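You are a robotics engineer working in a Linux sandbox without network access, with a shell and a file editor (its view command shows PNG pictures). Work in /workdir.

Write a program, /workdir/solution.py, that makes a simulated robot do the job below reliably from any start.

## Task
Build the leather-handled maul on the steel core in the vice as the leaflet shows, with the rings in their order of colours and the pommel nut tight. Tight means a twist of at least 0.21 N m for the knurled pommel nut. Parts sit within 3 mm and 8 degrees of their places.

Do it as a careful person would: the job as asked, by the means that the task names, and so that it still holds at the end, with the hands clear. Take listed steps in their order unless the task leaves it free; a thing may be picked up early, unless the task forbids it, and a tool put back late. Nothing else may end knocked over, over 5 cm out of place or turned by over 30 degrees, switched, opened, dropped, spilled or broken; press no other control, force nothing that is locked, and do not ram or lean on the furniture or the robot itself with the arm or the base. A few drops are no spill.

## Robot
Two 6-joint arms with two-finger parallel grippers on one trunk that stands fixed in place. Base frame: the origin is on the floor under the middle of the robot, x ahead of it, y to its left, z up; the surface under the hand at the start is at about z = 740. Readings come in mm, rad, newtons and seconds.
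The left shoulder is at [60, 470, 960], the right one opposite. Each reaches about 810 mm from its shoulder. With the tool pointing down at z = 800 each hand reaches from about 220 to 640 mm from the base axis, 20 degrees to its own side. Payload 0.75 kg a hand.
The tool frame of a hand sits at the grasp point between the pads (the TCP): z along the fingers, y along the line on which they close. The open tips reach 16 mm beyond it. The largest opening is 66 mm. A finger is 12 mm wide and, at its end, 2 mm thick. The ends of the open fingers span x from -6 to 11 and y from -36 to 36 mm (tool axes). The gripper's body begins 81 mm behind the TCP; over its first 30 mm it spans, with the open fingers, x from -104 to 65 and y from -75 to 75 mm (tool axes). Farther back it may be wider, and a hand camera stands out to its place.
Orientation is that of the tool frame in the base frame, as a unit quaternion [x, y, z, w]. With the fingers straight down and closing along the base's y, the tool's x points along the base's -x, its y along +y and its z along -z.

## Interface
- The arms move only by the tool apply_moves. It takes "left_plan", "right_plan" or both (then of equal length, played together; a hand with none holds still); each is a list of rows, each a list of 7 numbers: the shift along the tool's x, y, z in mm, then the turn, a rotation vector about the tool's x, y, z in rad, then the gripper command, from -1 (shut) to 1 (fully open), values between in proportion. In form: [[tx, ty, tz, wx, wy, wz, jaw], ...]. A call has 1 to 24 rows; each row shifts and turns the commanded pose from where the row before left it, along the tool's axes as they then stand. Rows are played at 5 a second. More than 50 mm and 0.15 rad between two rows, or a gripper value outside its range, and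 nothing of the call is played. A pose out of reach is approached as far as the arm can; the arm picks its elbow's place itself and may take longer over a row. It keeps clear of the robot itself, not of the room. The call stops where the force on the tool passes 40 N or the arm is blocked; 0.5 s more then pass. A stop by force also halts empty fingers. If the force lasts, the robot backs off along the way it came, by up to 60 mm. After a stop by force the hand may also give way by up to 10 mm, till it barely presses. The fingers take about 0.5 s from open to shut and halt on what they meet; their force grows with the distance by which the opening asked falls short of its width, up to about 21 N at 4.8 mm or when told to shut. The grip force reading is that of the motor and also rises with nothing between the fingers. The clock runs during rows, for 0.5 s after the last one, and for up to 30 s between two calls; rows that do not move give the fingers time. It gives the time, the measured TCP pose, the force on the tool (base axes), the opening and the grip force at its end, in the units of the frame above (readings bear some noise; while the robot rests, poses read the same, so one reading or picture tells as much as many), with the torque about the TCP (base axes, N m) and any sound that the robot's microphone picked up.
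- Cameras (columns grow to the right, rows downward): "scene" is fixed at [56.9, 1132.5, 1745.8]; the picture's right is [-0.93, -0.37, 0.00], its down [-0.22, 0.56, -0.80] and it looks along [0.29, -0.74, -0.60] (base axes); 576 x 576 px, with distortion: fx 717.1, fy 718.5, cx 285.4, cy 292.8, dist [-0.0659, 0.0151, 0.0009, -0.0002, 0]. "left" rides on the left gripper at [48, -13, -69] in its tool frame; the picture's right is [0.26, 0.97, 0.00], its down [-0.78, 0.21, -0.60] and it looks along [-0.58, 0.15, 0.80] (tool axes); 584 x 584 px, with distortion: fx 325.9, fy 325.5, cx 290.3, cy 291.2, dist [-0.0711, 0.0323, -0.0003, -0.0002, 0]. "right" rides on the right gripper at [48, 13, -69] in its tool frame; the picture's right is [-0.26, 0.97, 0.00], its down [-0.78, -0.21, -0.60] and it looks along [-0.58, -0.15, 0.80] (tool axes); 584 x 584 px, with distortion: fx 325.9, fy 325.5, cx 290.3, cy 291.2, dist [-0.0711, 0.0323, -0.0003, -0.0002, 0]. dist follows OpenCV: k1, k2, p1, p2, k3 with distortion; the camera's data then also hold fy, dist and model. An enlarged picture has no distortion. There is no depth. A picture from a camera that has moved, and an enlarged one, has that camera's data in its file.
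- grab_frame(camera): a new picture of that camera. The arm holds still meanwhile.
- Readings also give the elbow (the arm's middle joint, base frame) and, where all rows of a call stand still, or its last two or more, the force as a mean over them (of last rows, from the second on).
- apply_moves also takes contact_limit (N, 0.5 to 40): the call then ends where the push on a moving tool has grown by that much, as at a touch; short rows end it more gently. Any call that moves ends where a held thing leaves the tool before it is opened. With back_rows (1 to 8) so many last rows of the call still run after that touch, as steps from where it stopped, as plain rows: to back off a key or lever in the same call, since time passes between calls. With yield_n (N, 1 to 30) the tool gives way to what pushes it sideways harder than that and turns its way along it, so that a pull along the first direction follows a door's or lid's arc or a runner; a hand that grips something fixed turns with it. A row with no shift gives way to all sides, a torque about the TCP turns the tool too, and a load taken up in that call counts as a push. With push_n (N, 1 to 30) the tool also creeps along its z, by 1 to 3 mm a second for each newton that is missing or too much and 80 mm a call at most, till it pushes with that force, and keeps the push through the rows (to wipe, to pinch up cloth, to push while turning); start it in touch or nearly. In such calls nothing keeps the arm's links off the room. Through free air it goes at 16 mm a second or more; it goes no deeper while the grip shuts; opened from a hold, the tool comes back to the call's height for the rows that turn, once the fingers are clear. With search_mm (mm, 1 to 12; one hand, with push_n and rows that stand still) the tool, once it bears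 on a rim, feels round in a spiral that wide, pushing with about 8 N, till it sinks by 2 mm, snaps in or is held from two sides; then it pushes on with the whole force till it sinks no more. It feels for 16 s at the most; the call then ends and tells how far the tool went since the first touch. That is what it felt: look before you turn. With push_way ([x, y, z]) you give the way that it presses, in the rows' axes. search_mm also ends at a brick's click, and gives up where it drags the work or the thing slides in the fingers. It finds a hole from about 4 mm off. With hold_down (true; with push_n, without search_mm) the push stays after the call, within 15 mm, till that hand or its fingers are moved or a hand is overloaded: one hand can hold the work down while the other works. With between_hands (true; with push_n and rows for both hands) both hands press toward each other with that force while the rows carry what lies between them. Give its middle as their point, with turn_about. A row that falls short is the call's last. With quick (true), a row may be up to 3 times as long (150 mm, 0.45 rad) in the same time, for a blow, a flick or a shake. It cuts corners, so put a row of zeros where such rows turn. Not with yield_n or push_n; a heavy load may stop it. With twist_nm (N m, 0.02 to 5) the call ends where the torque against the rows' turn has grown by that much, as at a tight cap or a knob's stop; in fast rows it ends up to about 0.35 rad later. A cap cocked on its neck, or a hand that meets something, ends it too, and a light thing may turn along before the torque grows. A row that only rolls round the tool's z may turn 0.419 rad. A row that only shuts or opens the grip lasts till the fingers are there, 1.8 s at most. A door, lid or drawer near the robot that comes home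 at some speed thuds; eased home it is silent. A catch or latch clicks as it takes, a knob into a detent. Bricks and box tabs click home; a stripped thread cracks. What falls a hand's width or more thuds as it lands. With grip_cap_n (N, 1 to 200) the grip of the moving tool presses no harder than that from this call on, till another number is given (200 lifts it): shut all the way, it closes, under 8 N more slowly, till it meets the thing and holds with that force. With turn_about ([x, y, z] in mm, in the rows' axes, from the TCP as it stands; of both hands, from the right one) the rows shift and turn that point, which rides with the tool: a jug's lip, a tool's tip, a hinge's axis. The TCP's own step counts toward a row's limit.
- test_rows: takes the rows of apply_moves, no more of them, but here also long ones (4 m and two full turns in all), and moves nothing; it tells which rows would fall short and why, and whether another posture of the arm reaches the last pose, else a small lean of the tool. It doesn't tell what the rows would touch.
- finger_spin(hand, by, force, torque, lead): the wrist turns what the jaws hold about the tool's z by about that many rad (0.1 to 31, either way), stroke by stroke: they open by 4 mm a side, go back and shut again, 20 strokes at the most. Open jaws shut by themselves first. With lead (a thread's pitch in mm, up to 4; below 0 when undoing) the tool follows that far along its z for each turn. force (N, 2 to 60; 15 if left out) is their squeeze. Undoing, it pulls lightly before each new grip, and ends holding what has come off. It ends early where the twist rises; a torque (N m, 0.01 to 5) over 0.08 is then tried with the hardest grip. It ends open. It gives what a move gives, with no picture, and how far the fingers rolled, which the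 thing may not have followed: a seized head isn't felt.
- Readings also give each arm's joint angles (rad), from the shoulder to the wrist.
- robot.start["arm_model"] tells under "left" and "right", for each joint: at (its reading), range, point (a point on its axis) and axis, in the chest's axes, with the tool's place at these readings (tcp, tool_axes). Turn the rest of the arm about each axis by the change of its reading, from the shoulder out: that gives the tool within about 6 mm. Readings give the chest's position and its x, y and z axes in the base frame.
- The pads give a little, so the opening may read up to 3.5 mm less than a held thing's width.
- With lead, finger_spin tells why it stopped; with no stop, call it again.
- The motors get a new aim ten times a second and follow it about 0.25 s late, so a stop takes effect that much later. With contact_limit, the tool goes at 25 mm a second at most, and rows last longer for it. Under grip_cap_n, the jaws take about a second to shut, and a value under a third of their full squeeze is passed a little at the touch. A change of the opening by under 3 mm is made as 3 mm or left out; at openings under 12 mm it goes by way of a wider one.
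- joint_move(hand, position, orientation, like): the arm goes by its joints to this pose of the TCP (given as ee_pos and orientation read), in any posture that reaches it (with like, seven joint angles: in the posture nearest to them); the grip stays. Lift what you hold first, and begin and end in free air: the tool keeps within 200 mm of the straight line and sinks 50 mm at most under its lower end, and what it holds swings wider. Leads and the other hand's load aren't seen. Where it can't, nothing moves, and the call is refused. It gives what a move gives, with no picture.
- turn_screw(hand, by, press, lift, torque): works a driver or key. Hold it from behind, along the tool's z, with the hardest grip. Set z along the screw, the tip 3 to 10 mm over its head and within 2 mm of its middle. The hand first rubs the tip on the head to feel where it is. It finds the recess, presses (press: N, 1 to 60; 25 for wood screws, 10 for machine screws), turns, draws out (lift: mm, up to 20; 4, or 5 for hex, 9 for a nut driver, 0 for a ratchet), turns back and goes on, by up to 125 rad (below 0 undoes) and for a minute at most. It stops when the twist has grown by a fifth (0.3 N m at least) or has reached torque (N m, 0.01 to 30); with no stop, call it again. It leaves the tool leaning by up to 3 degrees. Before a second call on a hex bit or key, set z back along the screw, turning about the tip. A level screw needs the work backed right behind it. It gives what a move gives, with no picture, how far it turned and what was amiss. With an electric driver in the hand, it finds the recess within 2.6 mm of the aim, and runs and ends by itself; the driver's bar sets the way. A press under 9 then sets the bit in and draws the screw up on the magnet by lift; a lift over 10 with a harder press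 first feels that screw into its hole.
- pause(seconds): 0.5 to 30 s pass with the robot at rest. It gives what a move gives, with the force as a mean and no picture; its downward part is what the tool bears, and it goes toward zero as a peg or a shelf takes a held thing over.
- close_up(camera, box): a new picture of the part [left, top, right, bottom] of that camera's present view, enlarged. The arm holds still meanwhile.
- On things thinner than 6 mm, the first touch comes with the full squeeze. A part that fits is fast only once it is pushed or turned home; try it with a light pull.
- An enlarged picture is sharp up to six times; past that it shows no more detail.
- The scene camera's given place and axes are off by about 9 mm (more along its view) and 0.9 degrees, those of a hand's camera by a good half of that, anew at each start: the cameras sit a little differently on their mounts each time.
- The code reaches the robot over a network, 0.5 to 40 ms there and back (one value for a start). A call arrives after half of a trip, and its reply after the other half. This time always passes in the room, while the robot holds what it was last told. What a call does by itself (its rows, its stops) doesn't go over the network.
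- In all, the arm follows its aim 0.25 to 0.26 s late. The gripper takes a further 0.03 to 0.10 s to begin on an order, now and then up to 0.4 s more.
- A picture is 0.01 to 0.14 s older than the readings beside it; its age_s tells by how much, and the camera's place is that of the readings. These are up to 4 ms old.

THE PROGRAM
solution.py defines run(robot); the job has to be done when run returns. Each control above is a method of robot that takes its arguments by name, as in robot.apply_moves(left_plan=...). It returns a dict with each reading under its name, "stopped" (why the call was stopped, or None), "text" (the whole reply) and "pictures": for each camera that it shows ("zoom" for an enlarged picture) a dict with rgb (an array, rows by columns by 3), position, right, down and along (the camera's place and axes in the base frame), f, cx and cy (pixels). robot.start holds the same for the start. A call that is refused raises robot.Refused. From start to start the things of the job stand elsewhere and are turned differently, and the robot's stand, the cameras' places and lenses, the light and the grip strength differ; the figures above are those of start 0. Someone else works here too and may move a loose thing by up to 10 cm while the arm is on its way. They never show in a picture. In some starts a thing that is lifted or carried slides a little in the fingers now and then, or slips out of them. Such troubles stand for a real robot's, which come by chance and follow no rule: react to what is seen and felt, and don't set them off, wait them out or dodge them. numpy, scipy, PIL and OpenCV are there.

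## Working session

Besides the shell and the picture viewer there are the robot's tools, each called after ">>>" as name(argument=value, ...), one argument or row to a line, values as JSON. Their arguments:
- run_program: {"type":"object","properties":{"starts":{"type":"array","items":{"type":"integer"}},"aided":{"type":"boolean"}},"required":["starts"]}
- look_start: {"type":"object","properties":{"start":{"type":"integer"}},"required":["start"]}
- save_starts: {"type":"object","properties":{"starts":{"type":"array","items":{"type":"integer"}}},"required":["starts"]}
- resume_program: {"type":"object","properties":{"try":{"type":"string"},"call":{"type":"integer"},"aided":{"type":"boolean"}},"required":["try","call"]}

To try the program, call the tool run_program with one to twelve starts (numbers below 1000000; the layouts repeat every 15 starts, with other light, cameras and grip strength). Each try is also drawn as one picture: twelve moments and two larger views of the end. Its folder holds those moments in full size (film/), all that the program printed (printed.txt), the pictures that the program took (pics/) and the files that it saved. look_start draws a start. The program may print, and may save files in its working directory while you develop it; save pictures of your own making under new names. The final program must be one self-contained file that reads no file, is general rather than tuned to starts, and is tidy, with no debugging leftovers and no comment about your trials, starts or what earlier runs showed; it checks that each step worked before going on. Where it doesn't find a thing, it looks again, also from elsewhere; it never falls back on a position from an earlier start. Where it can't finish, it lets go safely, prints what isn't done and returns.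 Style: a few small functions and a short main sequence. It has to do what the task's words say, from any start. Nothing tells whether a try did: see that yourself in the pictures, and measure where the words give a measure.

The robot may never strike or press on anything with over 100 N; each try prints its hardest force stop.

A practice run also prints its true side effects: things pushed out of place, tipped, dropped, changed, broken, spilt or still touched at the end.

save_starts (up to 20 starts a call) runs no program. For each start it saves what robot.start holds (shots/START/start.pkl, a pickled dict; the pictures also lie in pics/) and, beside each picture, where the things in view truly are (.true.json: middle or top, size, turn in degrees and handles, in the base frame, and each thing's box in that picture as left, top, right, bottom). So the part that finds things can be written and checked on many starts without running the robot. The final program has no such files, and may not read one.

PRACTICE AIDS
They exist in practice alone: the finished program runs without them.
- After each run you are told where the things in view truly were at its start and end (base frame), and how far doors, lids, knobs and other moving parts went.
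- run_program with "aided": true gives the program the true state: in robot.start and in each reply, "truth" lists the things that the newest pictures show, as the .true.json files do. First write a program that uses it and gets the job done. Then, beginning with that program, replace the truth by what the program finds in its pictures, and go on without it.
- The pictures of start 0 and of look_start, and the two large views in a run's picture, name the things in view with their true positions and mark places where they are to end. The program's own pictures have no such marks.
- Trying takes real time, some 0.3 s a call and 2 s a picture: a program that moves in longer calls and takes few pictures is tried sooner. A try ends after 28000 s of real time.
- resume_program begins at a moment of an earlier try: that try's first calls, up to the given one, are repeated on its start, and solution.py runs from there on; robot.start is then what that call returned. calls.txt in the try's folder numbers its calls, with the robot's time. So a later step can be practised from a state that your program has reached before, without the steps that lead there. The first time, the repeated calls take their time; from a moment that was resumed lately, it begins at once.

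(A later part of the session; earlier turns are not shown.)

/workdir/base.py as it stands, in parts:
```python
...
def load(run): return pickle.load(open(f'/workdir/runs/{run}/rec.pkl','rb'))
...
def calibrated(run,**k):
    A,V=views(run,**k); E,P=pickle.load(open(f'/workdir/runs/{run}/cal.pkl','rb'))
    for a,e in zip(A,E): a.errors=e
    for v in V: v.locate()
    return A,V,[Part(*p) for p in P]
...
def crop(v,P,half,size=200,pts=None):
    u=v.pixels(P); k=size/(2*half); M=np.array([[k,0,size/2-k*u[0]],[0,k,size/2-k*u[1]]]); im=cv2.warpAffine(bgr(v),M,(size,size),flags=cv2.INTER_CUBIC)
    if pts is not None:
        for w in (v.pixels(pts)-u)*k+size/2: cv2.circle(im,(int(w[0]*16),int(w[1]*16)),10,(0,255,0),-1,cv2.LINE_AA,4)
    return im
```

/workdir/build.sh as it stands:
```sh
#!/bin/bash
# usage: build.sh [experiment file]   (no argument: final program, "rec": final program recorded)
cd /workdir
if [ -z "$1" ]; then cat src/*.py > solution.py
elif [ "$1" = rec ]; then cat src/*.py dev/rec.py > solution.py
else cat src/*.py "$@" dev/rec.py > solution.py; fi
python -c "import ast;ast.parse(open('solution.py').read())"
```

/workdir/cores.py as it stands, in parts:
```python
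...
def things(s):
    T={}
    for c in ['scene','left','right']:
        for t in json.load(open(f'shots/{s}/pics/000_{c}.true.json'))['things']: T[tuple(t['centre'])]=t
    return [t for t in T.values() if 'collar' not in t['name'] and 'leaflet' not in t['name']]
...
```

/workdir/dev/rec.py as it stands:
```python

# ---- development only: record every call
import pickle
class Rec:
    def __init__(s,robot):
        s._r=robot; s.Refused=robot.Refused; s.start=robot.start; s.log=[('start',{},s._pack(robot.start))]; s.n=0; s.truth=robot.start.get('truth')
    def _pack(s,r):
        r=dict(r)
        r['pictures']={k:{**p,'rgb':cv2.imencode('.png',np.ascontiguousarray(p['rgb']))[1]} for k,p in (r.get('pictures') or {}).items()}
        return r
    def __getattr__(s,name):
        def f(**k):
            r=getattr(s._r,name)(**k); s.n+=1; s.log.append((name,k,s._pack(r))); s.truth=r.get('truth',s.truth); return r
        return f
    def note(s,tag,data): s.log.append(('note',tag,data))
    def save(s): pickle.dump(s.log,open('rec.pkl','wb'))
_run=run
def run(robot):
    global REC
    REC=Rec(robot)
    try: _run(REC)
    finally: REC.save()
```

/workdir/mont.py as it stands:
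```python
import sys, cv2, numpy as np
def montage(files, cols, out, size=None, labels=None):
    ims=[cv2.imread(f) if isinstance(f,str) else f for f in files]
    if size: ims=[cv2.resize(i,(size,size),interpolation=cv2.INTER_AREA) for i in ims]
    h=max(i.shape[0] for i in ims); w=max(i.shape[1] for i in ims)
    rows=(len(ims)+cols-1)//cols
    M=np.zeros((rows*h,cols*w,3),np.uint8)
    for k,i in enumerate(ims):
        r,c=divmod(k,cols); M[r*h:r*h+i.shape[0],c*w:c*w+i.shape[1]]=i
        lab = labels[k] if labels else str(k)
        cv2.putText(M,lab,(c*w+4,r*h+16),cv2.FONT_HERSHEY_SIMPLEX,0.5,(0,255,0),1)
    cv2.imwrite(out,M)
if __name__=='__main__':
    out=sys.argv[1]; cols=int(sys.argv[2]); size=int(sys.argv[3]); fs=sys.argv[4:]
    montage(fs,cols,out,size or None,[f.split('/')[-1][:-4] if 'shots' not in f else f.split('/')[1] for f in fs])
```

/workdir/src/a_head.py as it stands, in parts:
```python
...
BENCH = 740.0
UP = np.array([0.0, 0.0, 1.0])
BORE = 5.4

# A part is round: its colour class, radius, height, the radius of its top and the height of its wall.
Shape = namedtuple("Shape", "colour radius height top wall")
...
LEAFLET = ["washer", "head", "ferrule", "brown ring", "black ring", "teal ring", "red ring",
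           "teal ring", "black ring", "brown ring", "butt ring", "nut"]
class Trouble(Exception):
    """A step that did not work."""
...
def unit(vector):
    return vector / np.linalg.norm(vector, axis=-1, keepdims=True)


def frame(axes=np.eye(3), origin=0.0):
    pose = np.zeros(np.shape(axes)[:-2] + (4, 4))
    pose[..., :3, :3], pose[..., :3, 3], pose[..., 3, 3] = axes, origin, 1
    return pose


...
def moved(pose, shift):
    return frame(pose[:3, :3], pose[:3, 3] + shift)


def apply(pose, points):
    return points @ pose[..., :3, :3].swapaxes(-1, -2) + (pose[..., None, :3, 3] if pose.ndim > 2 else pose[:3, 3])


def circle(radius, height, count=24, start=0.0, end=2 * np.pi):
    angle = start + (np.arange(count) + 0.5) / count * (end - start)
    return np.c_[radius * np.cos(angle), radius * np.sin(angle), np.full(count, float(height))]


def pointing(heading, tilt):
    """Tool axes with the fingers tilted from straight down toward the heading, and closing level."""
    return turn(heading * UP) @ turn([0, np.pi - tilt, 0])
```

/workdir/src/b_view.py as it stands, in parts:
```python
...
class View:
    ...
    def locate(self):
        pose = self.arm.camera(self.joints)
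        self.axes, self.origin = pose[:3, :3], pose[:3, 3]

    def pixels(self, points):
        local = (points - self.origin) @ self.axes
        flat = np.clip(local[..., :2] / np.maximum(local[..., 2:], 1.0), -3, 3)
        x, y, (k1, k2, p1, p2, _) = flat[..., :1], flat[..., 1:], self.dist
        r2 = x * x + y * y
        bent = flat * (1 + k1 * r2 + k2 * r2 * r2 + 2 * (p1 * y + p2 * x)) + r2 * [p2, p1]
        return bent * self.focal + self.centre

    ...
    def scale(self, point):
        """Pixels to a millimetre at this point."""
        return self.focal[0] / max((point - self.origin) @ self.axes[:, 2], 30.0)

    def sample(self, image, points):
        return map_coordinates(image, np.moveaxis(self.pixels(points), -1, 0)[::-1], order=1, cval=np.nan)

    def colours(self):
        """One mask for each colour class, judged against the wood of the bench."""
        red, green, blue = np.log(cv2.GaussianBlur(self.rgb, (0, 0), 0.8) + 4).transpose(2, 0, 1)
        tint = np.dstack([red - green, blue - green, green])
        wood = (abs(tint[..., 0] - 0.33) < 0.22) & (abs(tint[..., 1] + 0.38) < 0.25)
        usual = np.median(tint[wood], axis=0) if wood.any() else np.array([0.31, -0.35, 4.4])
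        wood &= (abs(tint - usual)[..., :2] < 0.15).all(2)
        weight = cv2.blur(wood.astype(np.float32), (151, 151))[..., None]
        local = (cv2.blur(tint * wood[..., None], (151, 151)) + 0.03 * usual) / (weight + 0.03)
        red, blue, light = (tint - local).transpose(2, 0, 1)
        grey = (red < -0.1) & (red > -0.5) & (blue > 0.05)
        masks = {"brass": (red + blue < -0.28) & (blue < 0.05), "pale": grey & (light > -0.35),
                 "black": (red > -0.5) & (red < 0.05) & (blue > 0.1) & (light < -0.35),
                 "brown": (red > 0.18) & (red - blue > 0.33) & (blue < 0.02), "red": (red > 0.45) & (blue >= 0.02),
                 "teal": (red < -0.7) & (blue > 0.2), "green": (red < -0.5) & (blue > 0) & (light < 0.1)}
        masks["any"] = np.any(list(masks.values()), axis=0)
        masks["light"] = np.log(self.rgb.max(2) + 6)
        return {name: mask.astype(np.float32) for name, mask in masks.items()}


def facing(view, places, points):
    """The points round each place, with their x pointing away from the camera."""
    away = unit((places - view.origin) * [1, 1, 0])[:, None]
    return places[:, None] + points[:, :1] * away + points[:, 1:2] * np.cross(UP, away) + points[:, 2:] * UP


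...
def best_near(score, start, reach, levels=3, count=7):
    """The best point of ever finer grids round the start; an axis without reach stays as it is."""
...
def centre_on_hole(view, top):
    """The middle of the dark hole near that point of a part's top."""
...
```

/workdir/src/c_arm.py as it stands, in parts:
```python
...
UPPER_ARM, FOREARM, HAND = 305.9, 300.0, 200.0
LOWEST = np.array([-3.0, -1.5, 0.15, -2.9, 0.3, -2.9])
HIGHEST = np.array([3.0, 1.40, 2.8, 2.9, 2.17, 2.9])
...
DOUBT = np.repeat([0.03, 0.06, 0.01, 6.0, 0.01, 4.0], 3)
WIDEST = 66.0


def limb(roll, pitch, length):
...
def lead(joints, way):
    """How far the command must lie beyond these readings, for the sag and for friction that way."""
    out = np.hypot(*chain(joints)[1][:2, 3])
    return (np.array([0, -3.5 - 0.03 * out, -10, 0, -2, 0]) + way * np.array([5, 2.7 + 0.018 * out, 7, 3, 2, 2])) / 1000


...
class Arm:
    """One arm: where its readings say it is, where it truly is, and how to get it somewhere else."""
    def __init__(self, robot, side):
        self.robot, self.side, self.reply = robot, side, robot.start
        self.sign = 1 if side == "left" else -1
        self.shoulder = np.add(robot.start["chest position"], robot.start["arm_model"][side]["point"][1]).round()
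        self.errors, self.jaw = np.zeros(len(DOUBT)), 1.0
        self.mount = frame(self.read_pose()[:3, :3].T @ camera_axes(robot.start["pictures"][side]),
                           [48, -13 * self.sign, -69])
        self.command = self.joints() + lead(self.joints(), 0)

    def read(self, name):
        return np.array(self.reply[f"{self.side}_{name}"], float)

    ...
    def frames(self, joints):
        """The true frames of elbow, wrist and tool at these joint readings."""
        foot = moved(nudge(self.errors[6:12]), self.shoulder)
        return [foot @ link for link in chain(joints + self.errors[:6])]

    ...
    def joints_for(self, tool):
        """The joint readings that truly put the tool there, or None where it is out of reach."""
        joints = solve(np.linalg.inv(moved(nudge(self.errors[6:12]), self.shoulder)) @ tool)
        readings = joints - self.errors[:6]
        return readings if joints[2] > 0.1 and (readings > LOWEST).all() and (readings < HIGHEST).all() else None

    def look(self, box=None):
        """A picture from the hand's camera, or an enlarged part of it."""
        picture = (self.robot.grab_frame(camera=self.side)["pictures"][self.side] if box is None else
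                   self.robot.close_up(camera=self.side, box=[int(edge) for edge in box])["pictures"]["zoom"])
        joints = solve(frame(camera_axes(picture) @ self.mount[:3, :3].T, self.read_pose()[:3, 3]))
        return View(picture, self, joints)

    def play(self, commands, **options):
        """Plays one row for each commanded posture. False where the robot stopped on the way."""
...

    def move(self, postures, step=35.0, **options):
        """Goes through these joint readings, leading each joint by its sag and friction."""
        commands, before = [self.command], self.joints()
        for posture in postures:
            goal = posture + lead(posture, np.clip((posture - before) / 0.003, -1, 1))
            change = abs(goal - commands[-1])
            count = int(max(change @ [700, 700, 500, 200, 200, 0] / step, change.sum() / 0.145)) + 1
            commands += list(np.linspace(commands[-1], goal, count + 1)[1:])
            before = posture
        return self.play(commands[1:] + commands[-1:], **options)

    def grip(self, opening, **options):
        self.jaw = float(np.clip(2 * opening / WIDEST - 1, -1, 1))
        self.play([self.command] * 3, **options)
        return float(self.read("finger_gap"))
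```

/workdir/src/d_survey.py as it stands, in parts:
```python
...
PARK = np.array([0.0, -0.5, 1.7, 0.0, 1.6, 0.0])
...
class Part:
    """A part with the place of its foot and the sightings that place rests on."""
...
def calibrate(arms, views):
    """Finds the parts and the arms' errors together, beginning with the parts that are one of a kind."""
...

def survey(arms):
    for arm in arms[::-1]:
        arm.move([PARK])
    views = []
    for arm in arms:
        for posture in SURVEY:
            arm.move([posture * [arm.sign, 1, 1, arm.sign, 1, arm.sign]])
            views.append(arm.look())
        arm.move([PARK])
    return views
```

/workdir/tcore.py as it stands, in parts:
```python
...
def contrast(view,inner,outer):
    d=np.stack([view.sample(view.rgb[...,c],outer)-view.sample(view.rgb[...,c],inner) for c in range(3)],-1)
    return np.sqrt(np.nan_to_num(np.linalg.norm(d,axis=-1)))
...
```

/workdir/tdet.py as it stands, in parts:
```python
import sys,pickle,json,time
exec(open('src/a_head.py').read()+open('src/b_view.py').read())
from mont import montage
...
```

View /workdir/v/a.png

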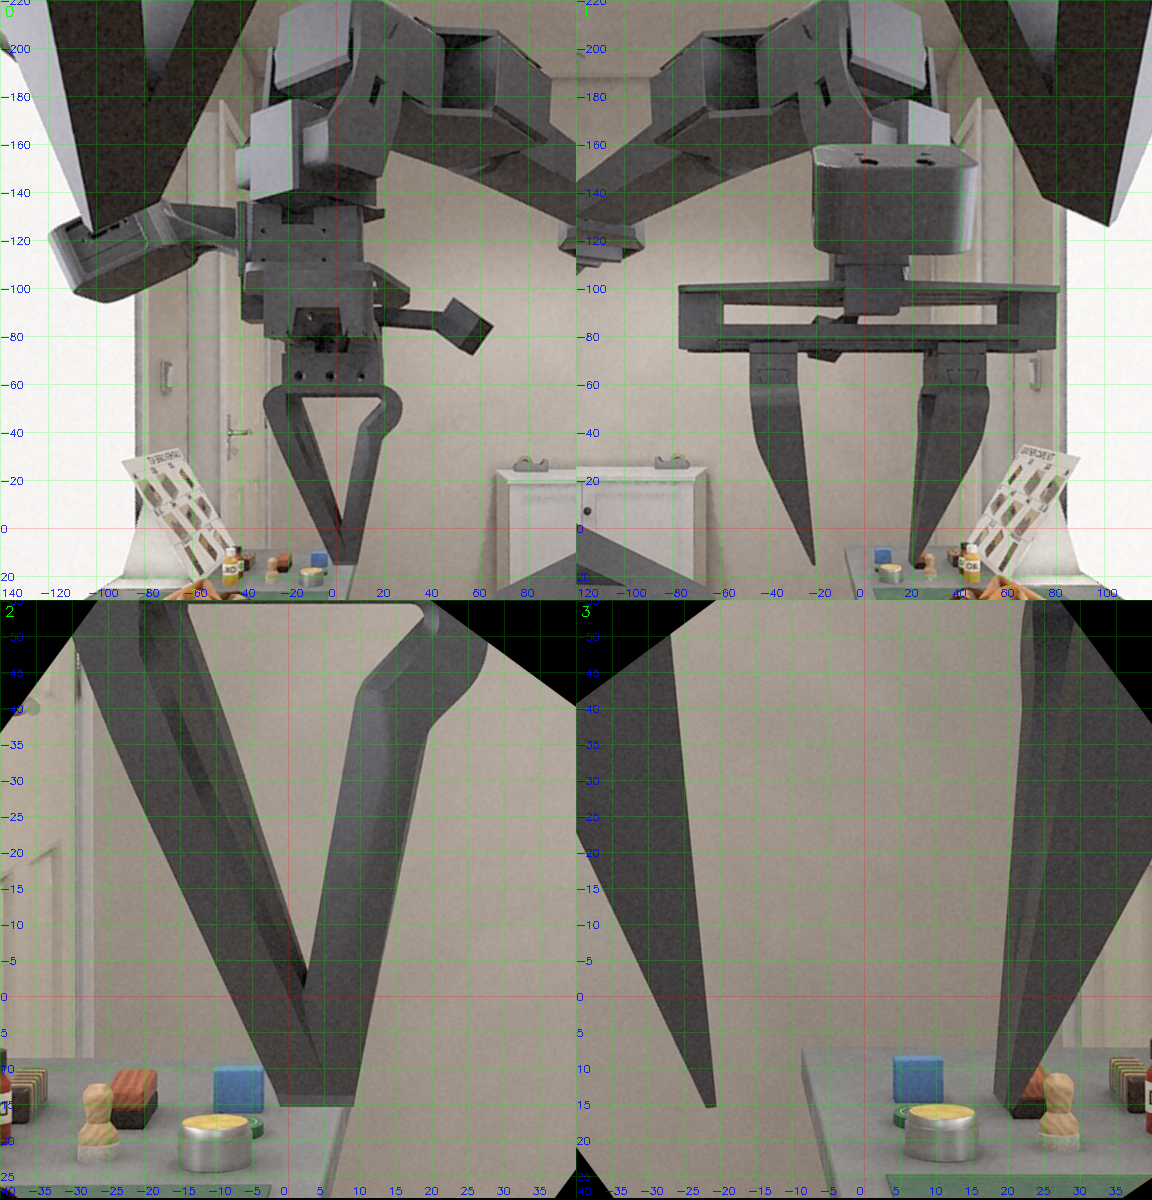

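```bash
cd /workdir; python - <<'E'
from base import *
A,V,P=calibrated('010_start2'); c=pickle.load(open('runs/010_start2/core.pkl','rb')); c[2]=BENCH
box=lambda x0,x1,y0,y1,z:np.array([[x,y,z] for x in np.arange(x0,x1+1,5) for y in(y0,y1)]+[[x,y,z] for y in np.arange(y0,y1+1,5) for x in(x0,x1)])
pts=c+np.r_[box(-42,42,-65,65,8),box(-30,30,-40,40,35)]
S=sorted((v for v in V if (abs(v.pixels(c)-292)<220).all()),key=lambda v:-v.scale(c))
ims=[crop(v,c+15*UP,95*v.scale(c),330,pts) for v in S[:7]]
g=np.stack(np.meshgrid(np.arange(900,150,-2.),np.arange(600,-700,-2.),[BENCH+10],indexing='ij'),-1)[:,:,0]
st=np.array([np.dstack([v.sample(v.rgb[...,k],g) for k in(2,1,0)]) for v in V]); st[st.max(-1)<40]=np.nan
o=np.nan_to_num(np.nanmedian(st,0)).astype(np.uint8)
for y in(-335,): cv2.line(o,(int((600-c[1]-y)/2),0),(int((600-c[1]-y)/2),999),(0,255,0))
cv2.line(o,(0,100),(999,100),(0,255,0))
montage(ims,4,'v/b.png'); b=cv2.imread('v/b.png'); b[330:,990:]=cv2.resize(o[:330,320:650],(330,330)); cv2.imwrite('v/a.png',b)
E
```

```text
<stdin>:9: RuntimeWarning: All-NaN slice encountered
```

View /workdir/v/a.png

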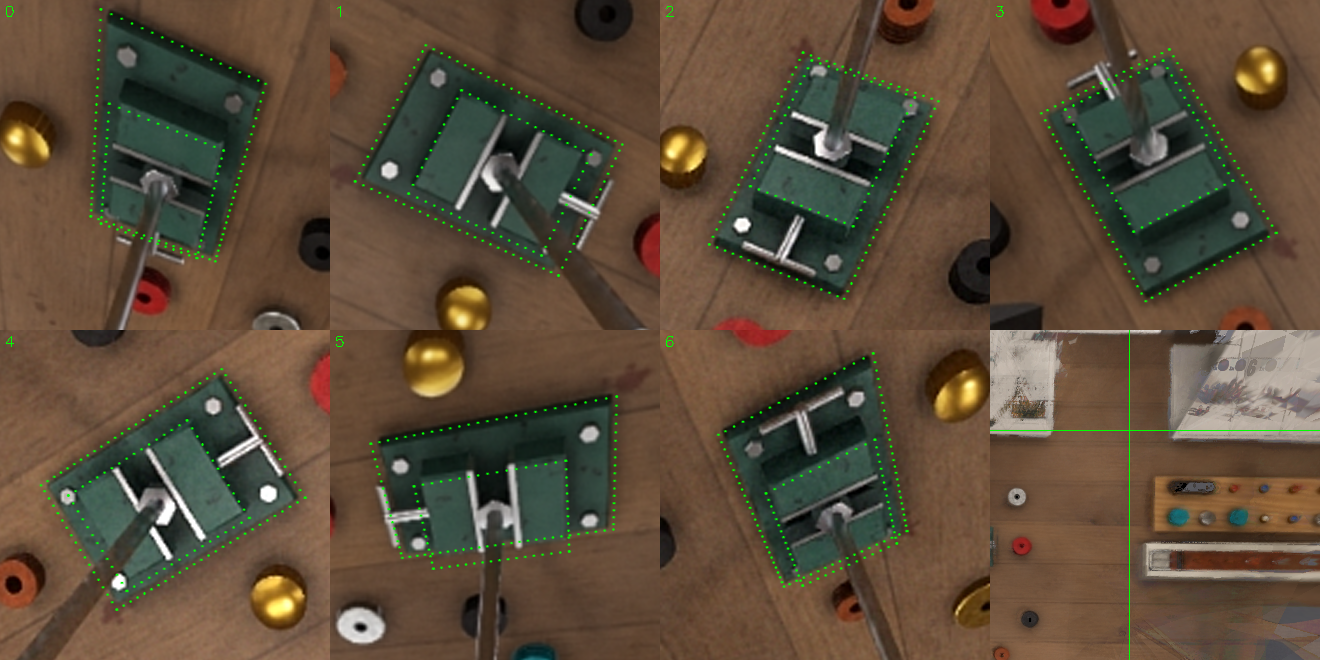

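```bash
cd /workdir; python - <<'E'
s=open('src/b_view.py').read()
s=s.replace('''    def colours(self):''','''    def contrast(self, inner, outer):
        """How unlike the picture is at two sets of points, with strong edges toned down."""
        return np.sqrt(np.linalg.norm(np.nan_to_num(self.sample(self.rgb, outer) - self.sample(self.rgb, inner)), axis=-1))

    def colours(self):''')
s=s.replace('''        return map_coordinates(image, np.moveaxis(self.pixels(points), -1, 0)[::-1], order=1, cval=np.nan)
''','''        at = np.moveaxis(self.pixels(points), -1, 0)[::-1]
        if image.ndim == 2:
            return map_coordinates(image, at, order=1, cval=np.nan)
        return np.stack([map_coordinates(layer, at, order=1, cval=np.nan) for layer in image.transpose(2, 0, 1)], -1)
''')
open('src/b_view.py','w').write(s)
s=open('src/a_head.py').read()
s=s.replace("BORE = 5.4\n","BORE = 5.4\nCORE_RADIUS, CORE_TOP, THREAD_LENGTH, COLLAR_TOP = 5.0, BENCH + 249, 20.0, BENCH + 35\n")
open('src/a_head.py','w').write(s)
s=open('src/d_survey.py').read()
s=s.replace('''def survey(arms):''','''def tip_outline(side):
    """The outline of the core's threaded tip (x away from the camera), that far outside its true edge."""
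    walls = [[0, way * (CORE_RADIUS + side), -depth] for way in (-1, 1) for depth in np.linspace(2, THREAD_LENGTH - 1, 10)]
    return np.r_[walls, circle(CORE_RADIUS - 0.6 + side, side / 2 - 0.3, 10, -1.2, 1.2),
                 circle(CORE_RADIUS + side / 2, -THREAD_LENGTH - side, 6, 2.2, 4.1)]


def core_score(views, outline, blur):
    def score(tips):
        sides = [max(0.8 / view.scale(tips[0]), blur) for view in views]
        return np.mean([view.contrast(facing(view, tips, outline(-side)), facing(view, tips, outline(side))).mean(1)
                        for view, side in zip(views, sides)], axis=0)
    return score


def find_core(views):
    """The middle of the core's top: over the green vice, where the edges of shaft and tip fit all pictures."""
    def shaft(side):
        return np.array([[0, way * (CORE_RADIUS + side), -depth] for way in (-1, 1) for depth in range(4, 190, 8)])

    grid = np.stack(np.meshgrid(np.arange(250, 700, 4.0), np.arange(-400, 400, 4.0), BENCH + 20), -1)[:, :, 0]
    green = cv2.blur(np.nan_to_num([view.sample(view.colours()["green"], grid) for view in views]).mean(0), (21, 33))
    if green.max() < 0.08:
        raise Trouble("the vice is not in sight")
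    tip = np.r_[grid[np.unravel_index(green.argmax(), green.shape)][:2], CORE_TOP]
    tip = best_near(core_score(views, shaft, 1.0), tip, [24, 24, 0], 1, 25)[0]
    return best_near(core_score(views, tip_outline, 0.3), tip, [2.5, 2.5, 4], 3)[0]


def survey(arms):''')
open('src/d_survey.py','w').write(s)

s=open('src/c_arm.py').read()
a=s.index('    def move(self'); b=s.index('    def grip(self')
s=s[:a]+'''    def move(self, postures, step=35.0, **options):
        """Goes through these joint readings, leading each joint by its sag and friction."""
        commands, before = [self.command], self.joints()
        for posture in postures:
            self.way = np.where(abs(posture - before) > 0.002, np.sign(posture - before), self.way)
            goal = posture + lead(posture, self.way) + self.extra
            change = abs(goal - commands[-1])
            count = int(max(change @ [700, 700, 500, 200, 200, 0] / step, change.sum() / 0.145)) + 1
            commands += list(np.linspace(commands[-1], goal, count + 1)[1:])
            before = posture
        return self.play(commands[1:] + commands[-1:], **options)

    def correct(self, change):
        """Turns the joints by so much more, crossing the friction of those that have to turn back."""
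        joints = self.joints()
        way = np.where(change != 0, np.sign(change), self.way)
        step = change + 0.7 * (lead(joints, way) - lead(joints, self.way))
        self.way, command = way, self.command + step
        self.extra = command - joints - change - lead(joints, way)
        return self.play([command, command])

    def settle(self, tool, tolerance=1.2):
        """Corrects all joints till the fingertips are within the tolerance of their place in that pose."""
        posture = self.joints_for(tool)
        for _ in range(6):
            if posture is None or np.linalg.norm(apply(self.tool(), PINCH) - apply(tool, PINCH)) < tolerance:
                return
            miss = posture - self.joints()
            self.correct(miss * (abs(miss) * [600, 600, 400, 100, 200, 50] > tolerance / 2))

    def trim(self, point, target, tolerance=0.25):
        """Brings a point that rides with the tool straight over the target with the wrist, which has least friction."""
        def miss(wrist):
            tool = self.tool(np.r_[joints[:3], wrist])
            return np.r_[(apply(tool, point) - target)[:2], 10 * tool[2, 1]]

        for _ in range(8):
            joints = self.joints()
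            if np.linalg.norm(miss(joints[3:])[:2]) < tolerance:
                return
            change = np.clip(least_squares(miss, joints[3:]).x - joints[3:], -0.04, 0.04)
            self.correct(np.r_[0, 0, 0, change * (abs(change) > 0.0006)])

'''+s[b:]
s=s.replace("        self.command = self.joints() + lead(self.joints(), 0)\n","        self.way, self.extra = np.zeros(6), np.zeros(6)\n        self.command = self.joints() + lead(self.joints(), 0)\n")
s=s.replace("WIDEST = 66.0\n","WIDEST = 66.0\nPINCH = np.array([4.0, 0.0, 14.5])  # where the fingertips, which toe in, hold a thing\n")
s=s.replace("LOWEST = np.array([-3.0, -1.5, 0.15, -2.9, 0.3, -2.9])","LOWEST = np.array([-3.0, -1.5, 0.15, -2.9, 0.25, -2.9])")
open('src/c_arm.py','w').write(s)
E
cat > src/e_plan.py <<'E'
# ---------------------------------------------------------------- planning

CRUISE = CORE_TOP + 45  # the lowest point of hand and load travels this high
# Boxes as (x, y, z) from and to. A finger's y counts from its inner face.
FINGER_BOXES = np.array([[-5, 0, 6, 11, 6, 16], [-13, 0, -12, 15, 14, 6], [-25, 0, -40, 21, 25, -12],
                         [-31, 0, -80, 28, 28, -40]], float)
BODY_BOXES = np.array([[-38, -76, -110, 30, 76, -79], [18, -26, -97, 65, 26, -70], [-102, -23, -125, -78, 23, -93],
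                       [-112, -23, -135, -38, 23, -106], [-42, -32, -230, 25, 32, -110]], float)
FOREARM_BOXES = np.array([[-32, -32, -330, 32, 32, 25]], float)
CORNERS = np.array([[x, y, z] for x in (0, 3) for y in (1, 4) for z in (2, 5)])


def obstacles(tip, parts):
    """Points on all that the arm must keep off: the core, the vice, the other kit and the parts."""
    foot = np.r_[tip[:2], BENCH]
    points = [foot + circle(CORE_RADIUS, height, 4) for height in np.linspace(40, tip[2] - BENCH, 14)]
    for x_from, x_to, y_from, y_to, height in ((-40, 40, -65, 65, 12), (-25, 25, -40, 40, 36), (-25, 25, -68, -62, 30),
                                               (-65, 145, -440, -362, 18)):
        xs, ys = (np.linspace(a, b, int((b - a) / 16) + 2) for a, b in ((x_from, x_to), (y_from, y_to)))
        points.append(foot + [[x, y, height] for x in xs for y in ys])
    for part in parts:
        points += [part.foot + circle(part.shape.radius, height, 10) for height in np.arange(part.shape.height, 0, -20)]
    return np.concatenate(points)


def clearance(arm, postures, opening, points, load=None):
    """The least room that hand and forearm have from the points, the bench and the leaflets in these postures."""
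    _, wrists, tools = arm.frames(np.array(postures))
    finger = FINGER_BOXES + np.tile([0, opening / 2, 0], 2)
    hand = np.r_[finger, finger[:, [0, 4, 2, 3, 1, 5]] * np.tile([1, -1, 1], 2), BODY_BOXES]
    if load is not None:
        hand = np.r_[hand, [np.r_[load.min(0), load.max(0)]]]
    corners = apply(tools, hand[:, CORNERS].reshape(-1, 3))
    room = min((695 + 0.4 * (corners[..., 2] - BENCH) - corners[..., 0]).min() + 12,
               apply(tools, BODY_BOXES[:, CORNERS].reshape(-1, 3))[..., 2].min() - BENCH)
    for poses, boxes in ((tools, hand), (wrists, FOREARM_BOXES)):
        local = apply(np.linalg.inv(poses), points).reshape(-1, 3)
        local = local[((local > boxes[:, :3].min(0) - 30) & (local < boxes[:, 3:].max(0) + 30)).all(1), None]
        room = min(room, np.maximum(boxes[:, :3] - local, local - boxes[:, 3:]).max(2).min(initial=30))
    return room


def holding(point, heading, tilt):
    """The tool pose that has its fingertips at the point."""
    axes = pointing(heading, tilt)
    return frame(axes, point - axes @ PINCH)


def straight(arm, poses, step=25.0):
    """Postures along straight lines through poses of like orientation; None where the arm cannot follow."""
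    path = [poses[0]]
    for start, end in zip(poses, poses[1:]):
        path += list(np.linspace(start, end, int(np.linalg.norm(end - start) / step) + 2)[1:])
    postures = []
    for pose in path:
        postures.append(arm.joints_for(pose))
        if postures[-1] is None or abs(postures[-1] - postures[-2:][0]).max() > 0.8:
            return None
    return postures


def raised(arm, posture, height):
    """A posture with the fingertips at that height, over this one or drawn in toward the shoulder."""
    tool = arm.tool(posture)
    inward, rise = unit((arm.shoulder - tool[:3, 3]) * [1, 1, 0]), max(0, height - apply(tool, PINCH)[2]) * UP
    above = (arm.joints_for(moved(tool, rise + pull * inward)) for pull in (0, 30, 60, 100))
    return next((joints for joints in above if joints is not None), posture - [0, 0.6, 0, 0, 0, 0])


def route(arm, start, goal, opening, points, load=None):
    """The postures to pass for the shortest way with room to spare, or else the roomiest, and that room."""
    hang = 0 if load is None else np.linalg.norm(load - PINCH, axis=1).max()
    first, last = raised(arm, start, CRUISE + hang), raised(arm, goal, CRUISE + hang)
    best = [], -np.inf
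    for stops in ([], [first], [last], [first, last], [first, PARK, last], [raised(arm, start, BENCH + 150), PARK, last]):
        way = [start, *stops, goal]
        postures = np.concatenate([np.linspace(a, b, int(abs(a - b) @ [35, 35, 25, 10, 10, 5]) + 2) for a, b in zip(way, way[1:])])
        room = min(clearance(arm, postures, opening, points, load), apply(arm.tool(postures), PINCH)[:, 2].min() - BENCH - 15)
        if room > best[1] + 3:
            best = way[1:], room
        if room > 22:
            break
    return best


Approach = namedtuple("Approach", "cost hover goal")


def approach(arm, point, tilt, lift, back, opening, points):
    """The best way to bring the fingertips to the point at that tilt, from a place so much higher and farther back."""
    radial, best = np.arctan2(*(point - arm.shoulder)[1::-1]), None
    for offset in np.radians(sorted(range(-120, 121, 12), key=abs)):
        if best is not None and best.cost < abs(offset):
            break
        goal = holding(point, radial + offset, tilt)
        hover = moved(goal, lift * UP - back * goal[:3, 2])
        postures = straight(arm, [goal, hover])
        if postures is None:
            continue
        upward = np.linspace(postures[-1], raised(arm, postures[-1], CRUISE), 10)
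        room = min(clearance(arm, postures, opening, points), clearance(arm, upward, opening, points))
        strain = np.maximum(0, np.r_[0.5 - np.min(postures, 0)[4], np.max(postures, 0)[1] - 1.3, 0.5 - np.min(postures, 0)[2]])
        cost = abs(offset) + max(0, 12 - room) ** 2 / 15 + 5 * strain.sum()
        if room > 1 and (best is None or cost < best.cost):
            best = Approach(cost, hover, goal)
    return best


E
cat > base.py <<'E'
import sys,pickle,glob,os,time
for _f in sorted(glob.glob('/workdir/src/*.py')): exec(compile(open(_f).read(),_f,'exec'))
np.set_printoptions(suppress=True,precision=2,linewidth=170)
exec(open('/workdir/dev/tools.py').read())
E
cat > dev/tools.py <<'E'
from mont import montage
from cores import things
class R0: start=pickle.load(open('/workdir/shots/0/start.pkl','rb'))
def unpack(r):
    r=dict(r); r['pictures']={k:{**p,'rgb':cv2.imdecode(p['rgb'],1)} for k,p in r['pictures'].items()}; return r
def load(run): return pickle.load(open(f'/workdir/runs/{run}/rec.pkl','rb'))
def runs(n): return sorted((os.path.basename(r) for r in glob.glob(f'/workdir/runs/{int(n):03d}_*')),key=lambda r:int(r.split('start')[1].split('_')[0]))
def notes(run,tag=None): return [e[2] if tag else e[1:] for e in load(run) if e[0]=='note' and tag in(None,e[1])]
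def views(run,first=0,last=10**9):
    L=[e for e in load(run) if e[0]!='note']
    class R:
        start=unpack(L[0][2])
        def grab_frame(**k): return unpack(cur)
        close_up=grab_frame
    arms={s:Arm(R,s) for s in('left','right')}; V=[]
    for i,(n,k,cur) in enumerate(L):
        if 'clock' in cur:
            for a in arms.values(): a.reply=cur
        if n in('grab_frame','close_up') and k['camera']!='scene' and first<=i<=last:
            v=arms[k['camera']].look(k.get('box')); v.call=i; v.truth=cur.get('truth'); v.reply=arms[k['camera']].reply; V.append(v)
    return list(arms.values()),V
def calibrated(run,**k):
    A,V=views(run,**k); E,P=pickle.load(open(f'/workdir/runs/{run}/cal.pkl','rb'))[:2]
    for a,e in zip(A,E): a.errors=e
    for v in V: v.locate()
    return A,V,[Part(*p) for p in P]
def kind(t):
    n=t['name']; s=int(t['size'][0])
    if 'handle' in n: return {29:'brown',32:'black',34:'teal',35:'red'}[s]+' ring'
    return {'washer':'washer','head':'head','ferrule':'ferrule','ring':'butt ring','nut':'nut'}.get(n.split()[-1])
def align(P,Q):
    a,b=P.mean(0),Q.mean(0); z=((P-a)@[1,1j]).conj()@((Q-b)@[1,1j]); r=z/abs(z)
    f=lambda X:(lambda w:np.c_[w.real,w.imag]+b)(((np.atleast_2d(X)-a)@[1,1j])*r)
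    return f,np.degrees(np.angle(r)),b-a
def bgr(v): return np.ascontiguousarray(v.rgb[...,::-1].astype(np.uint8))
def crop(v,P,half,size=200,pts=None):
    u=v.pixels(P); k=size/(2*half); M=np.array([[k,0,size/2-k*u[0]],[0,k,size/2-k*u[1]]]); im=cv2.warpAffine(bgr(v),M,(size,size),flags=cv2.INTER_CUBIC if k>1 else cv2.INTER_LINEAR)
    if pts is not None:
        for w in (v.pixels(pts)-u)*k+size/2: cv2.circle(im,(int(w[0]*16),int(w[1]*16)),10,(0,255,0),-1,cv2.LINE_AA,4)
    return im
E
cat > tplan.py <<'E'
from base import *
C=pickle.load(open('cores.pkl','rb')); A=[Arm(R0,s) for s in('left','right')]
G={'washer':5.5,'head':52,'ferrule':5,'butt ring':5.5,'nut':9}
for s in range(15):
    t0=time.time(); tip=np.array([465,C[s][1]+8,989.]); P=[Part(kind(t),np.r_[t['centre'][:2],BENCH]) for t in things(s)]; stack=[]; z=COLLAR_TOP; out=[]
    for k in LEAFLET[:-1]:
        p=next(p for p in P if p.kind==k); P.remove(p); pts=obstacles(tip,P+stack); g=G.get(k,7.5); w=min(66,2*p.shape.radius+12); best=None; pick=False
        for a in A:
            for t in(20,30,40,46,50):
                x=approach(a,p.foot+g*UP,np.radians(t),30,45,w,pts)
                if not x: continue
                pick=True
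                y=approach(a,np.r_[tip[:2],z+g],np.radians(t),tip[2]+20-z,0,w,obstacles(tip,P))
                if y and(best is None or x.cost+y.cost<best[0]): best=(x.cost+y.cost,a.side[0],t)
        out.append('%.1f%s%d'%best if best else 'relay' if pick else 'NONE'); stack.append(Part(k,np.r_[tip[:2],z])); z+=p.shape.height
    print(s,*out,'%.0fs'%(time.time()-t0))
E
timeout 580 python tplan.py
```

```text
0 5.2l50 1.7l50 2.4l46 1.2l40 1.1l40 1.8l40 0.7l20 0.0l20 0.9l30 0.1l30 0.5l20 1s
1 6.4l50 1.7l50 1.3l46 1.0l40 1.0l50 1.8l20 0.9l30 0.9l30 0.3l20 1.0l40 1.4l40 1s
2 5.7l50 2.0l50 1.0l50 0.6r40 1.4r40 1.0l40 0.6r40 0.8l40 0.0l20 0.8l30 0.6r40 1s
3 5.3l50 2.0l50 1.0r46 1.0r40 0.6l40 0.0r30 0.6r30 0.6l40 0.6r40 NONE 0.6r40 1s
4 5.1r50 1.7r50 1.1r50 1.2r40 1.9l50 0.9r30 0.0r20 0.2r30 0.8r20 1.5r40 0.1r20 1s
5 4.9l50 1.9l50 1.3r46 0.6l40 0.5l40 0.6r20 1.0r20 0.6l40 0.6l40 0.6l40 0.5r20 1s
6 7.6l50 2.0l50 0.9r46 0.8r46 0.8l40 0.6l30 0.6r30 0.6l40 0.6l30 0.6l40 0.1r30 1s
7 10.4l50 1.7r50 1.3r46 1.2r40 1.1r40 1.8r46 0.1r20 0.0r30 0.3r20 0.0r20 1.0r40 1s
8 4.8r50 1.8l50 4.4l46 0.6r40 0.9r40 0.4r40 0.5l20 0.3l20 0.6r40 0.6l20 0.4l40 1s
9 5.6l50 2.0l50 0.9r46 0.8l40 0.7r40 0.5l20 0.4r30 5.3r40 1.4r46 0.9l30 0.6l40 1s
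10 5.4r50 1.9r50 1.0r46 1.2r40 1.5l50 0.0r20 0.8r40 1.3l50 0.8r30 1.3l50 0.6r20 1s
11 5.2r50 1.7r50 1.8r46 1.0r30 1.0r40 0.9r30 1.2l50 2.1l50 0.6r20 0.7r40 0.2r20 1s
12 5.9l50 1.9l50 1.3l46 relay 1.0l46 relay 0.9l30 0.0l20 0.0l20 2.0l40 0.3l20 1s
13 5.5l50 1.8l50 4.3l46 1.0r40 0.8l40 0.6l40 0.6r30 0.6l30 0.1l30 0.6l46 1.0r46 1s
14 7.1l50 2.0r50 1.0r50 1.0l46 0.9l46 0.0r20 0.6l50 0.0r30 0.8r40 0.0r20 0.0r20 1s
```

```bash
cd /workdir; cat > dev/e_pp.py <<'E'
G={'washer':5.5,'head':52,'ferrule':4.5,'butt ring':5.5,'nut':9}
def f(x): return np.round(x,1).tolist()
def zoom(arm,point,half):
    v=arm.look(); u=v.pixels(point); w=half*v.scale(point); u=np.clip(u,w,584-w)
    return arm.look(np.clip(np.r_[u-w,u+w],0,584))
def travel(arm,pose,w,pts,load=None):
    way,room=route(arm,arm.joints(),arm.joints_for(pose),w,pts,load)
    if room<15: print('room',f(room),len(way))
    if not arm.move(way): print('STOP',arm.reply['stopped'])
def line(arm,a,b,step=20,**k):
    if not arm.move(straight(arm,[a,b],15)[1:],step,**k): print('STOP',arm.reply['stopped'])
def run(robot):
    arms=[Arm(robot,s) for s in('left','right')]
    V=survey(arms); P,m=calibrate(arms,V); tip=find_core(V); print(np.percentile(m,[50,90]),f(tip))
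    pickle.dump(([a.errors for a in arms],[(p.kind,p.foot) for p in P],tip),open('cal.pkl','wb'))
    stack=[]; z=COLLAR_TOP
    for k in LEAFLET[:N]:
        p=next(p for p in P if p.kind==k); P.remove(p); pts=obstacles(tip,P+stack); g=G.get(k,7.5); w=min(66,2*p.shape.radius+12); best=None
        for a in arms:
            for t in(20,30,40,46,50):
                x=approach(a,p.foot+g*UP,np.radians(t),30,45,w,pts)
                y=x and approach(a,np.r_[tip[:2],z+g+3],np.radians(t),tip[2]+20-z,0,w,obstacles(tip,P))
                if y and(best is None or x.cost+y.cost<best[0]): best=(x.cost+y.cost,a,t,x,y)
        _,a,t,x,y=best
        for o in arms:
            if o is not a and abs(o.joints()-PARK).max()>.1: o.move(route(o,o.joints(),PARK,66,obstacles(tip,P+stack+[p]))[0])
        a.grip(w); travel(a,x.hover,w,obstacles(tip,P+stack+[p]))
        v=zoom(a,p.foot+p.shape.height*UP,45); top=centre_on_hole(v,p.foot+p.shape.height*UP); d=(top-p.foot)*[1,1,0]
        goal=moved(x.goal,d); line(a,x.hover,moved(goal,5*UP)); e0=apply(a.tool(),PINCH)-apply(goal,PINCH); n=robot.n; a.settle(moved(goal,5*UP))
        line(a,moved(goal,5*UP),goal); a.settle(goal,1.0); e1=apply(a.tool(),PINCH)-apply(goal,PINCH); n=robot.n-n
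        gap=a.grip(0); T=a.tool(); foot=apply(np.linalg.inv(T),p.foot+d); foot[1]=0
        print(k,a.side,t,'d',f(d[:2]),'e0',f(e0),'e1',f(e1),n,'gap',f(gap),f(a.read('grip_force')))
        line(a,goal,moved(goal,15*UP)); line(a,moved(goal,15*UP),x.hover)
        axis=T[2,:3]; body=foot+np.r_[circle(p.shape.radius,0,8),circle(p.shape.radius,p.shape.height,8)]@np.array([np.cross([0,1,0],axis),[0,1,0],axis])
        travel(a,y.hover,gap,pts,body); a.settle(y.hover,2)
        robot.note('hover',(robot.n+2,k,foot,axis)); v=zoom(a,tip+15*UP,45)
        seen,sc=best_near(core_score([v],tip_outline,.2),tip,[2,2,0],3)
        T=y.hover; above=moved(T,tip+4*UP-apply(T,foot)); line(a,T,above); e0=apply(a.tool(),foot)-tip; n=robot.n; a.settle(above,2); a.trim(foot,tip); e1=apply(a.tool(),foot)-tip; n=robot.n-n
        zoom(a,tip+5*UP,45); f0=a.read('ft_force'); T=a.tool(); line(a,T,moved(T,-14*UP),3); e2=apply(a.tool(),foot)-tip
        print('  seen',f((seen-tip)[:2]),f(sc),'e0',f(e0),'e1',f(e1),n,'in',f(e2),'F',f(a.read('ft_force')-f0),'gap',f(a.read('finger_gap')))
        zoom(a,tip+5*UP,45)
        if e2[2]>-5: return
        end=moved(above,(z+2-tip[2]-4)*UP); line(a,moved(above,-14*UP),end,12); e3=apply(a.tool(),foot)-[*tip[:2],z]; F=a.read('ft_force')-f0; a.look()
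        a.grip(w); print('  end',f(e3),f(F),[k for k in a.reply if 'sound' in k or 'hear' in k]); line(a,end,y.hover,30); a.look()
        stack.append(Part(k,np.r_[tip[:2],z])); z+=p.shape.height
N=6
E
./build.sh dev/e_pp.py
```

```text
(no output)
```

>>> run_program(
  starts=[2],
  aided=true,
)

```text
start 2: the program ran to its end; ended at 254 s after 104 calls; force stops 0; side effects: maul washer is still touched; picture: runs/012_start2/film.png
truly, at the start (base frame, mm): wide brass washer middle [374.0, 196.0, 744.0], turned -49.0 degrees; maul head middle [599.0, 220.0, 775.0], turned -80.0 degrees; tapered brass ferrule middle [307.0, 35.0, 748.0], turned -175.0 degrees; leather handle ring middle [249.0, -60.0, 747.0], turned -172.0 degrees; leather handle ring middle [570.0, 1.0, 747.0], turned -176.0 degrees; leather handle ring middle [626.0, 32.0, 747.0], turned -44.0 degrees; leather handle ring middle [466.0, -98.0, 747.0], turned -119.0 degrees; leather handle ring middle [293.0, 257.0, 747.0], turned 118.0 degrees; leather handle ring middle [321.0, -116.0, 747.0], turned -144.0 degrees; leather handle ring middle [466.0, 129.0, 747.0], turned -170.0 degrees; steel butt ring middle [565.0, -89.0, 745.0], turned 105.0 degrees; knurled pommel nut middle [384.0, -3.0, 751.0], turned -81.0 degrees
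truly, at the end (base frame, mm): wide brass washer middle [465.0, 29.0, 983.0], turned -180.0 degrees; maul head middle [599.0, 220.0, 775.0], turned -80.0 degrees; leather handle ring middle [249.0, -60.0, 747.0], turned -172.0 degrees; leather handle ring middle [570.0, 1.0, 747.0], turned -176.0 degrees; leather handle ring middle [626.0, 32.0, 747.0], turned -44.0 degrees; leather handle ring middle [466.0, -98.0, 747.0], turned -119.0 degrees; leather handle ring middle [293.0, 257.0, 747.0], turned 118.0 degrees; leather handle ring middle [321.0, -116.0, 747.0], turned -144.0 degrees; leather handle ring middle [466.0, 129.0, 747.0], turned -170.0 degrees; steel butt ring middle [565.0, -89.0, 745.0], turned 105.0 degrees; maul leaflet middle [791.0, 53.0, 873.0], turned -91.0 degrees
[0.18701451 0.36993569] [467.8, 15.8, 985.4]
room -558.2 1
washer left 50 d [0.8, 1.1] e0 [-1.7, -1.1, 1.9] e1 [-0.1, 0.4, -0.8] 5 gap 45.7 32.8
room -731.0 1
  seen [0.9, 1.1] 4.199999809265137 e0 [1.0, 0.5, 5.2] e1 [0.4, 0.4, 3.6] 8 in [1.2, 0.1, -4.6] F [-0.8, 1.7, 2.3] gap 45.7
```

```bash
cd /workdir; python - <<'E'
s=open('src/a_head.py').read()
a=s.index('def apply'); b=s.index('def circle')
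s=s[:a]+'''def apply(pose, points):
    """Points given in a frame, seen from outside it; either may be a stack."""
    return np.inner(pose[..., :3, :3], points).swapaxes(-1, -np.ndim(points)) + np.expand_dims(pose[..., :3, 3], tuple(range(-np.ndim(points), -1)))


'''+s[b:]
s=s[:a]+'''def apply(pose, points):
    """A point or a list of points, given in a frame or in each of a stack of frames, as seen from outside."""
    placed = np.atleast_2d(points) @ pose[..., :3, :3].swapaxes(-1, -2) + pose[..., None, :3, 3]
    return placed if np.ndim(points) == 2 else placed[..., 0, :]


'''+s[s.index('def circle'):]
open('src/a_head.py','w').write(s)
E
python - <<'E'
from base import *
A,V,P=calibrated('012_start2'); tip=pickle.load(open('runs/012_start2/cal.pkl','rb'))[2]
ims=[bgr(v) for v in V[20:]]
v=V[23]; ims[3]=crop(v,tip+15*UP,292,584,facing(v,tip[None],tip_outline(0))[0])
montage([ims[i] for i in(0,1,2,3,5,7)],3,'v/a.png',480)
E
```

```text
(no output)
```

View /workdir/v/a.png

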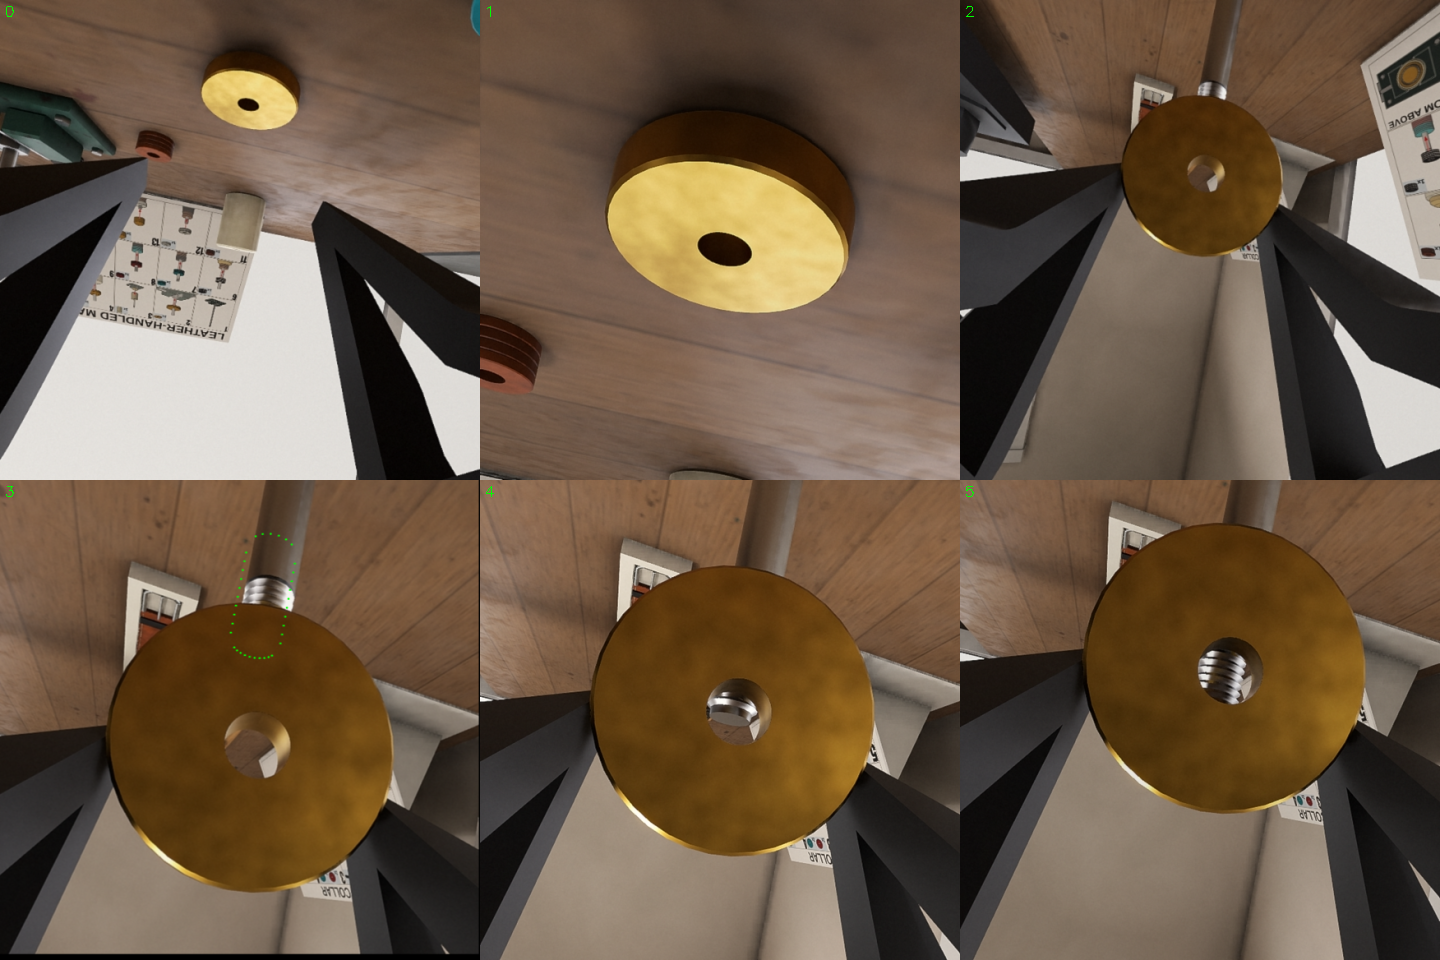

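```bash
cd /workdir; sed -i 's/BENCH + 249, 20.0,/BENCH + 249, 14.0,/' src/a_head.py; python - <<'E'
s=open('dev/e_pp.py').read()
s=s.replace("line(a,goal,moved(goal,15*UP)); line(a,moved(goal,15*UP),x.hover)","a.look(); line(a,goal,moved(goal,15*UP)); a.look(); line(a,moved(goal,15*UP),x.hover); a.look()")
open('dev/e_pp.py','w').write(s)
E
./build.sh dev/e_pp.py; python - <<'E'
from base import *
for r in runs(10):
    A,V,P=calibrated(r); print(r,find_core(V),pickle.load(open(f'runs/{r}/core.pkl','rb')))
E
```

```text
010_start0 [463.57 128.19 989.59] [462.89 128.22 969.25]
010_start1 [464.37 169.02 988.7 ] [464.56 169.   989.  ]
010_start2 [468.28  15.91 989.15] [468.22  15.78 989.15]
010_start9 [464.83  16.8  989.15] [464.67  16.22 989.05]
010_start26 [ 463.72 -134.    989.74] [ 464.   -134.22  989.6 ]
010_start36 [464.56 -36.89 989.3 ] [464.56 -37.11 989.3 ]
010_start49 [ 467.81 -124.65  988.85] [ 466.78 -123.11  969.1 ]
010_start52 [ 468.37 -131.76  988.56] [ 468.44 -132.33  988.8 ]
```

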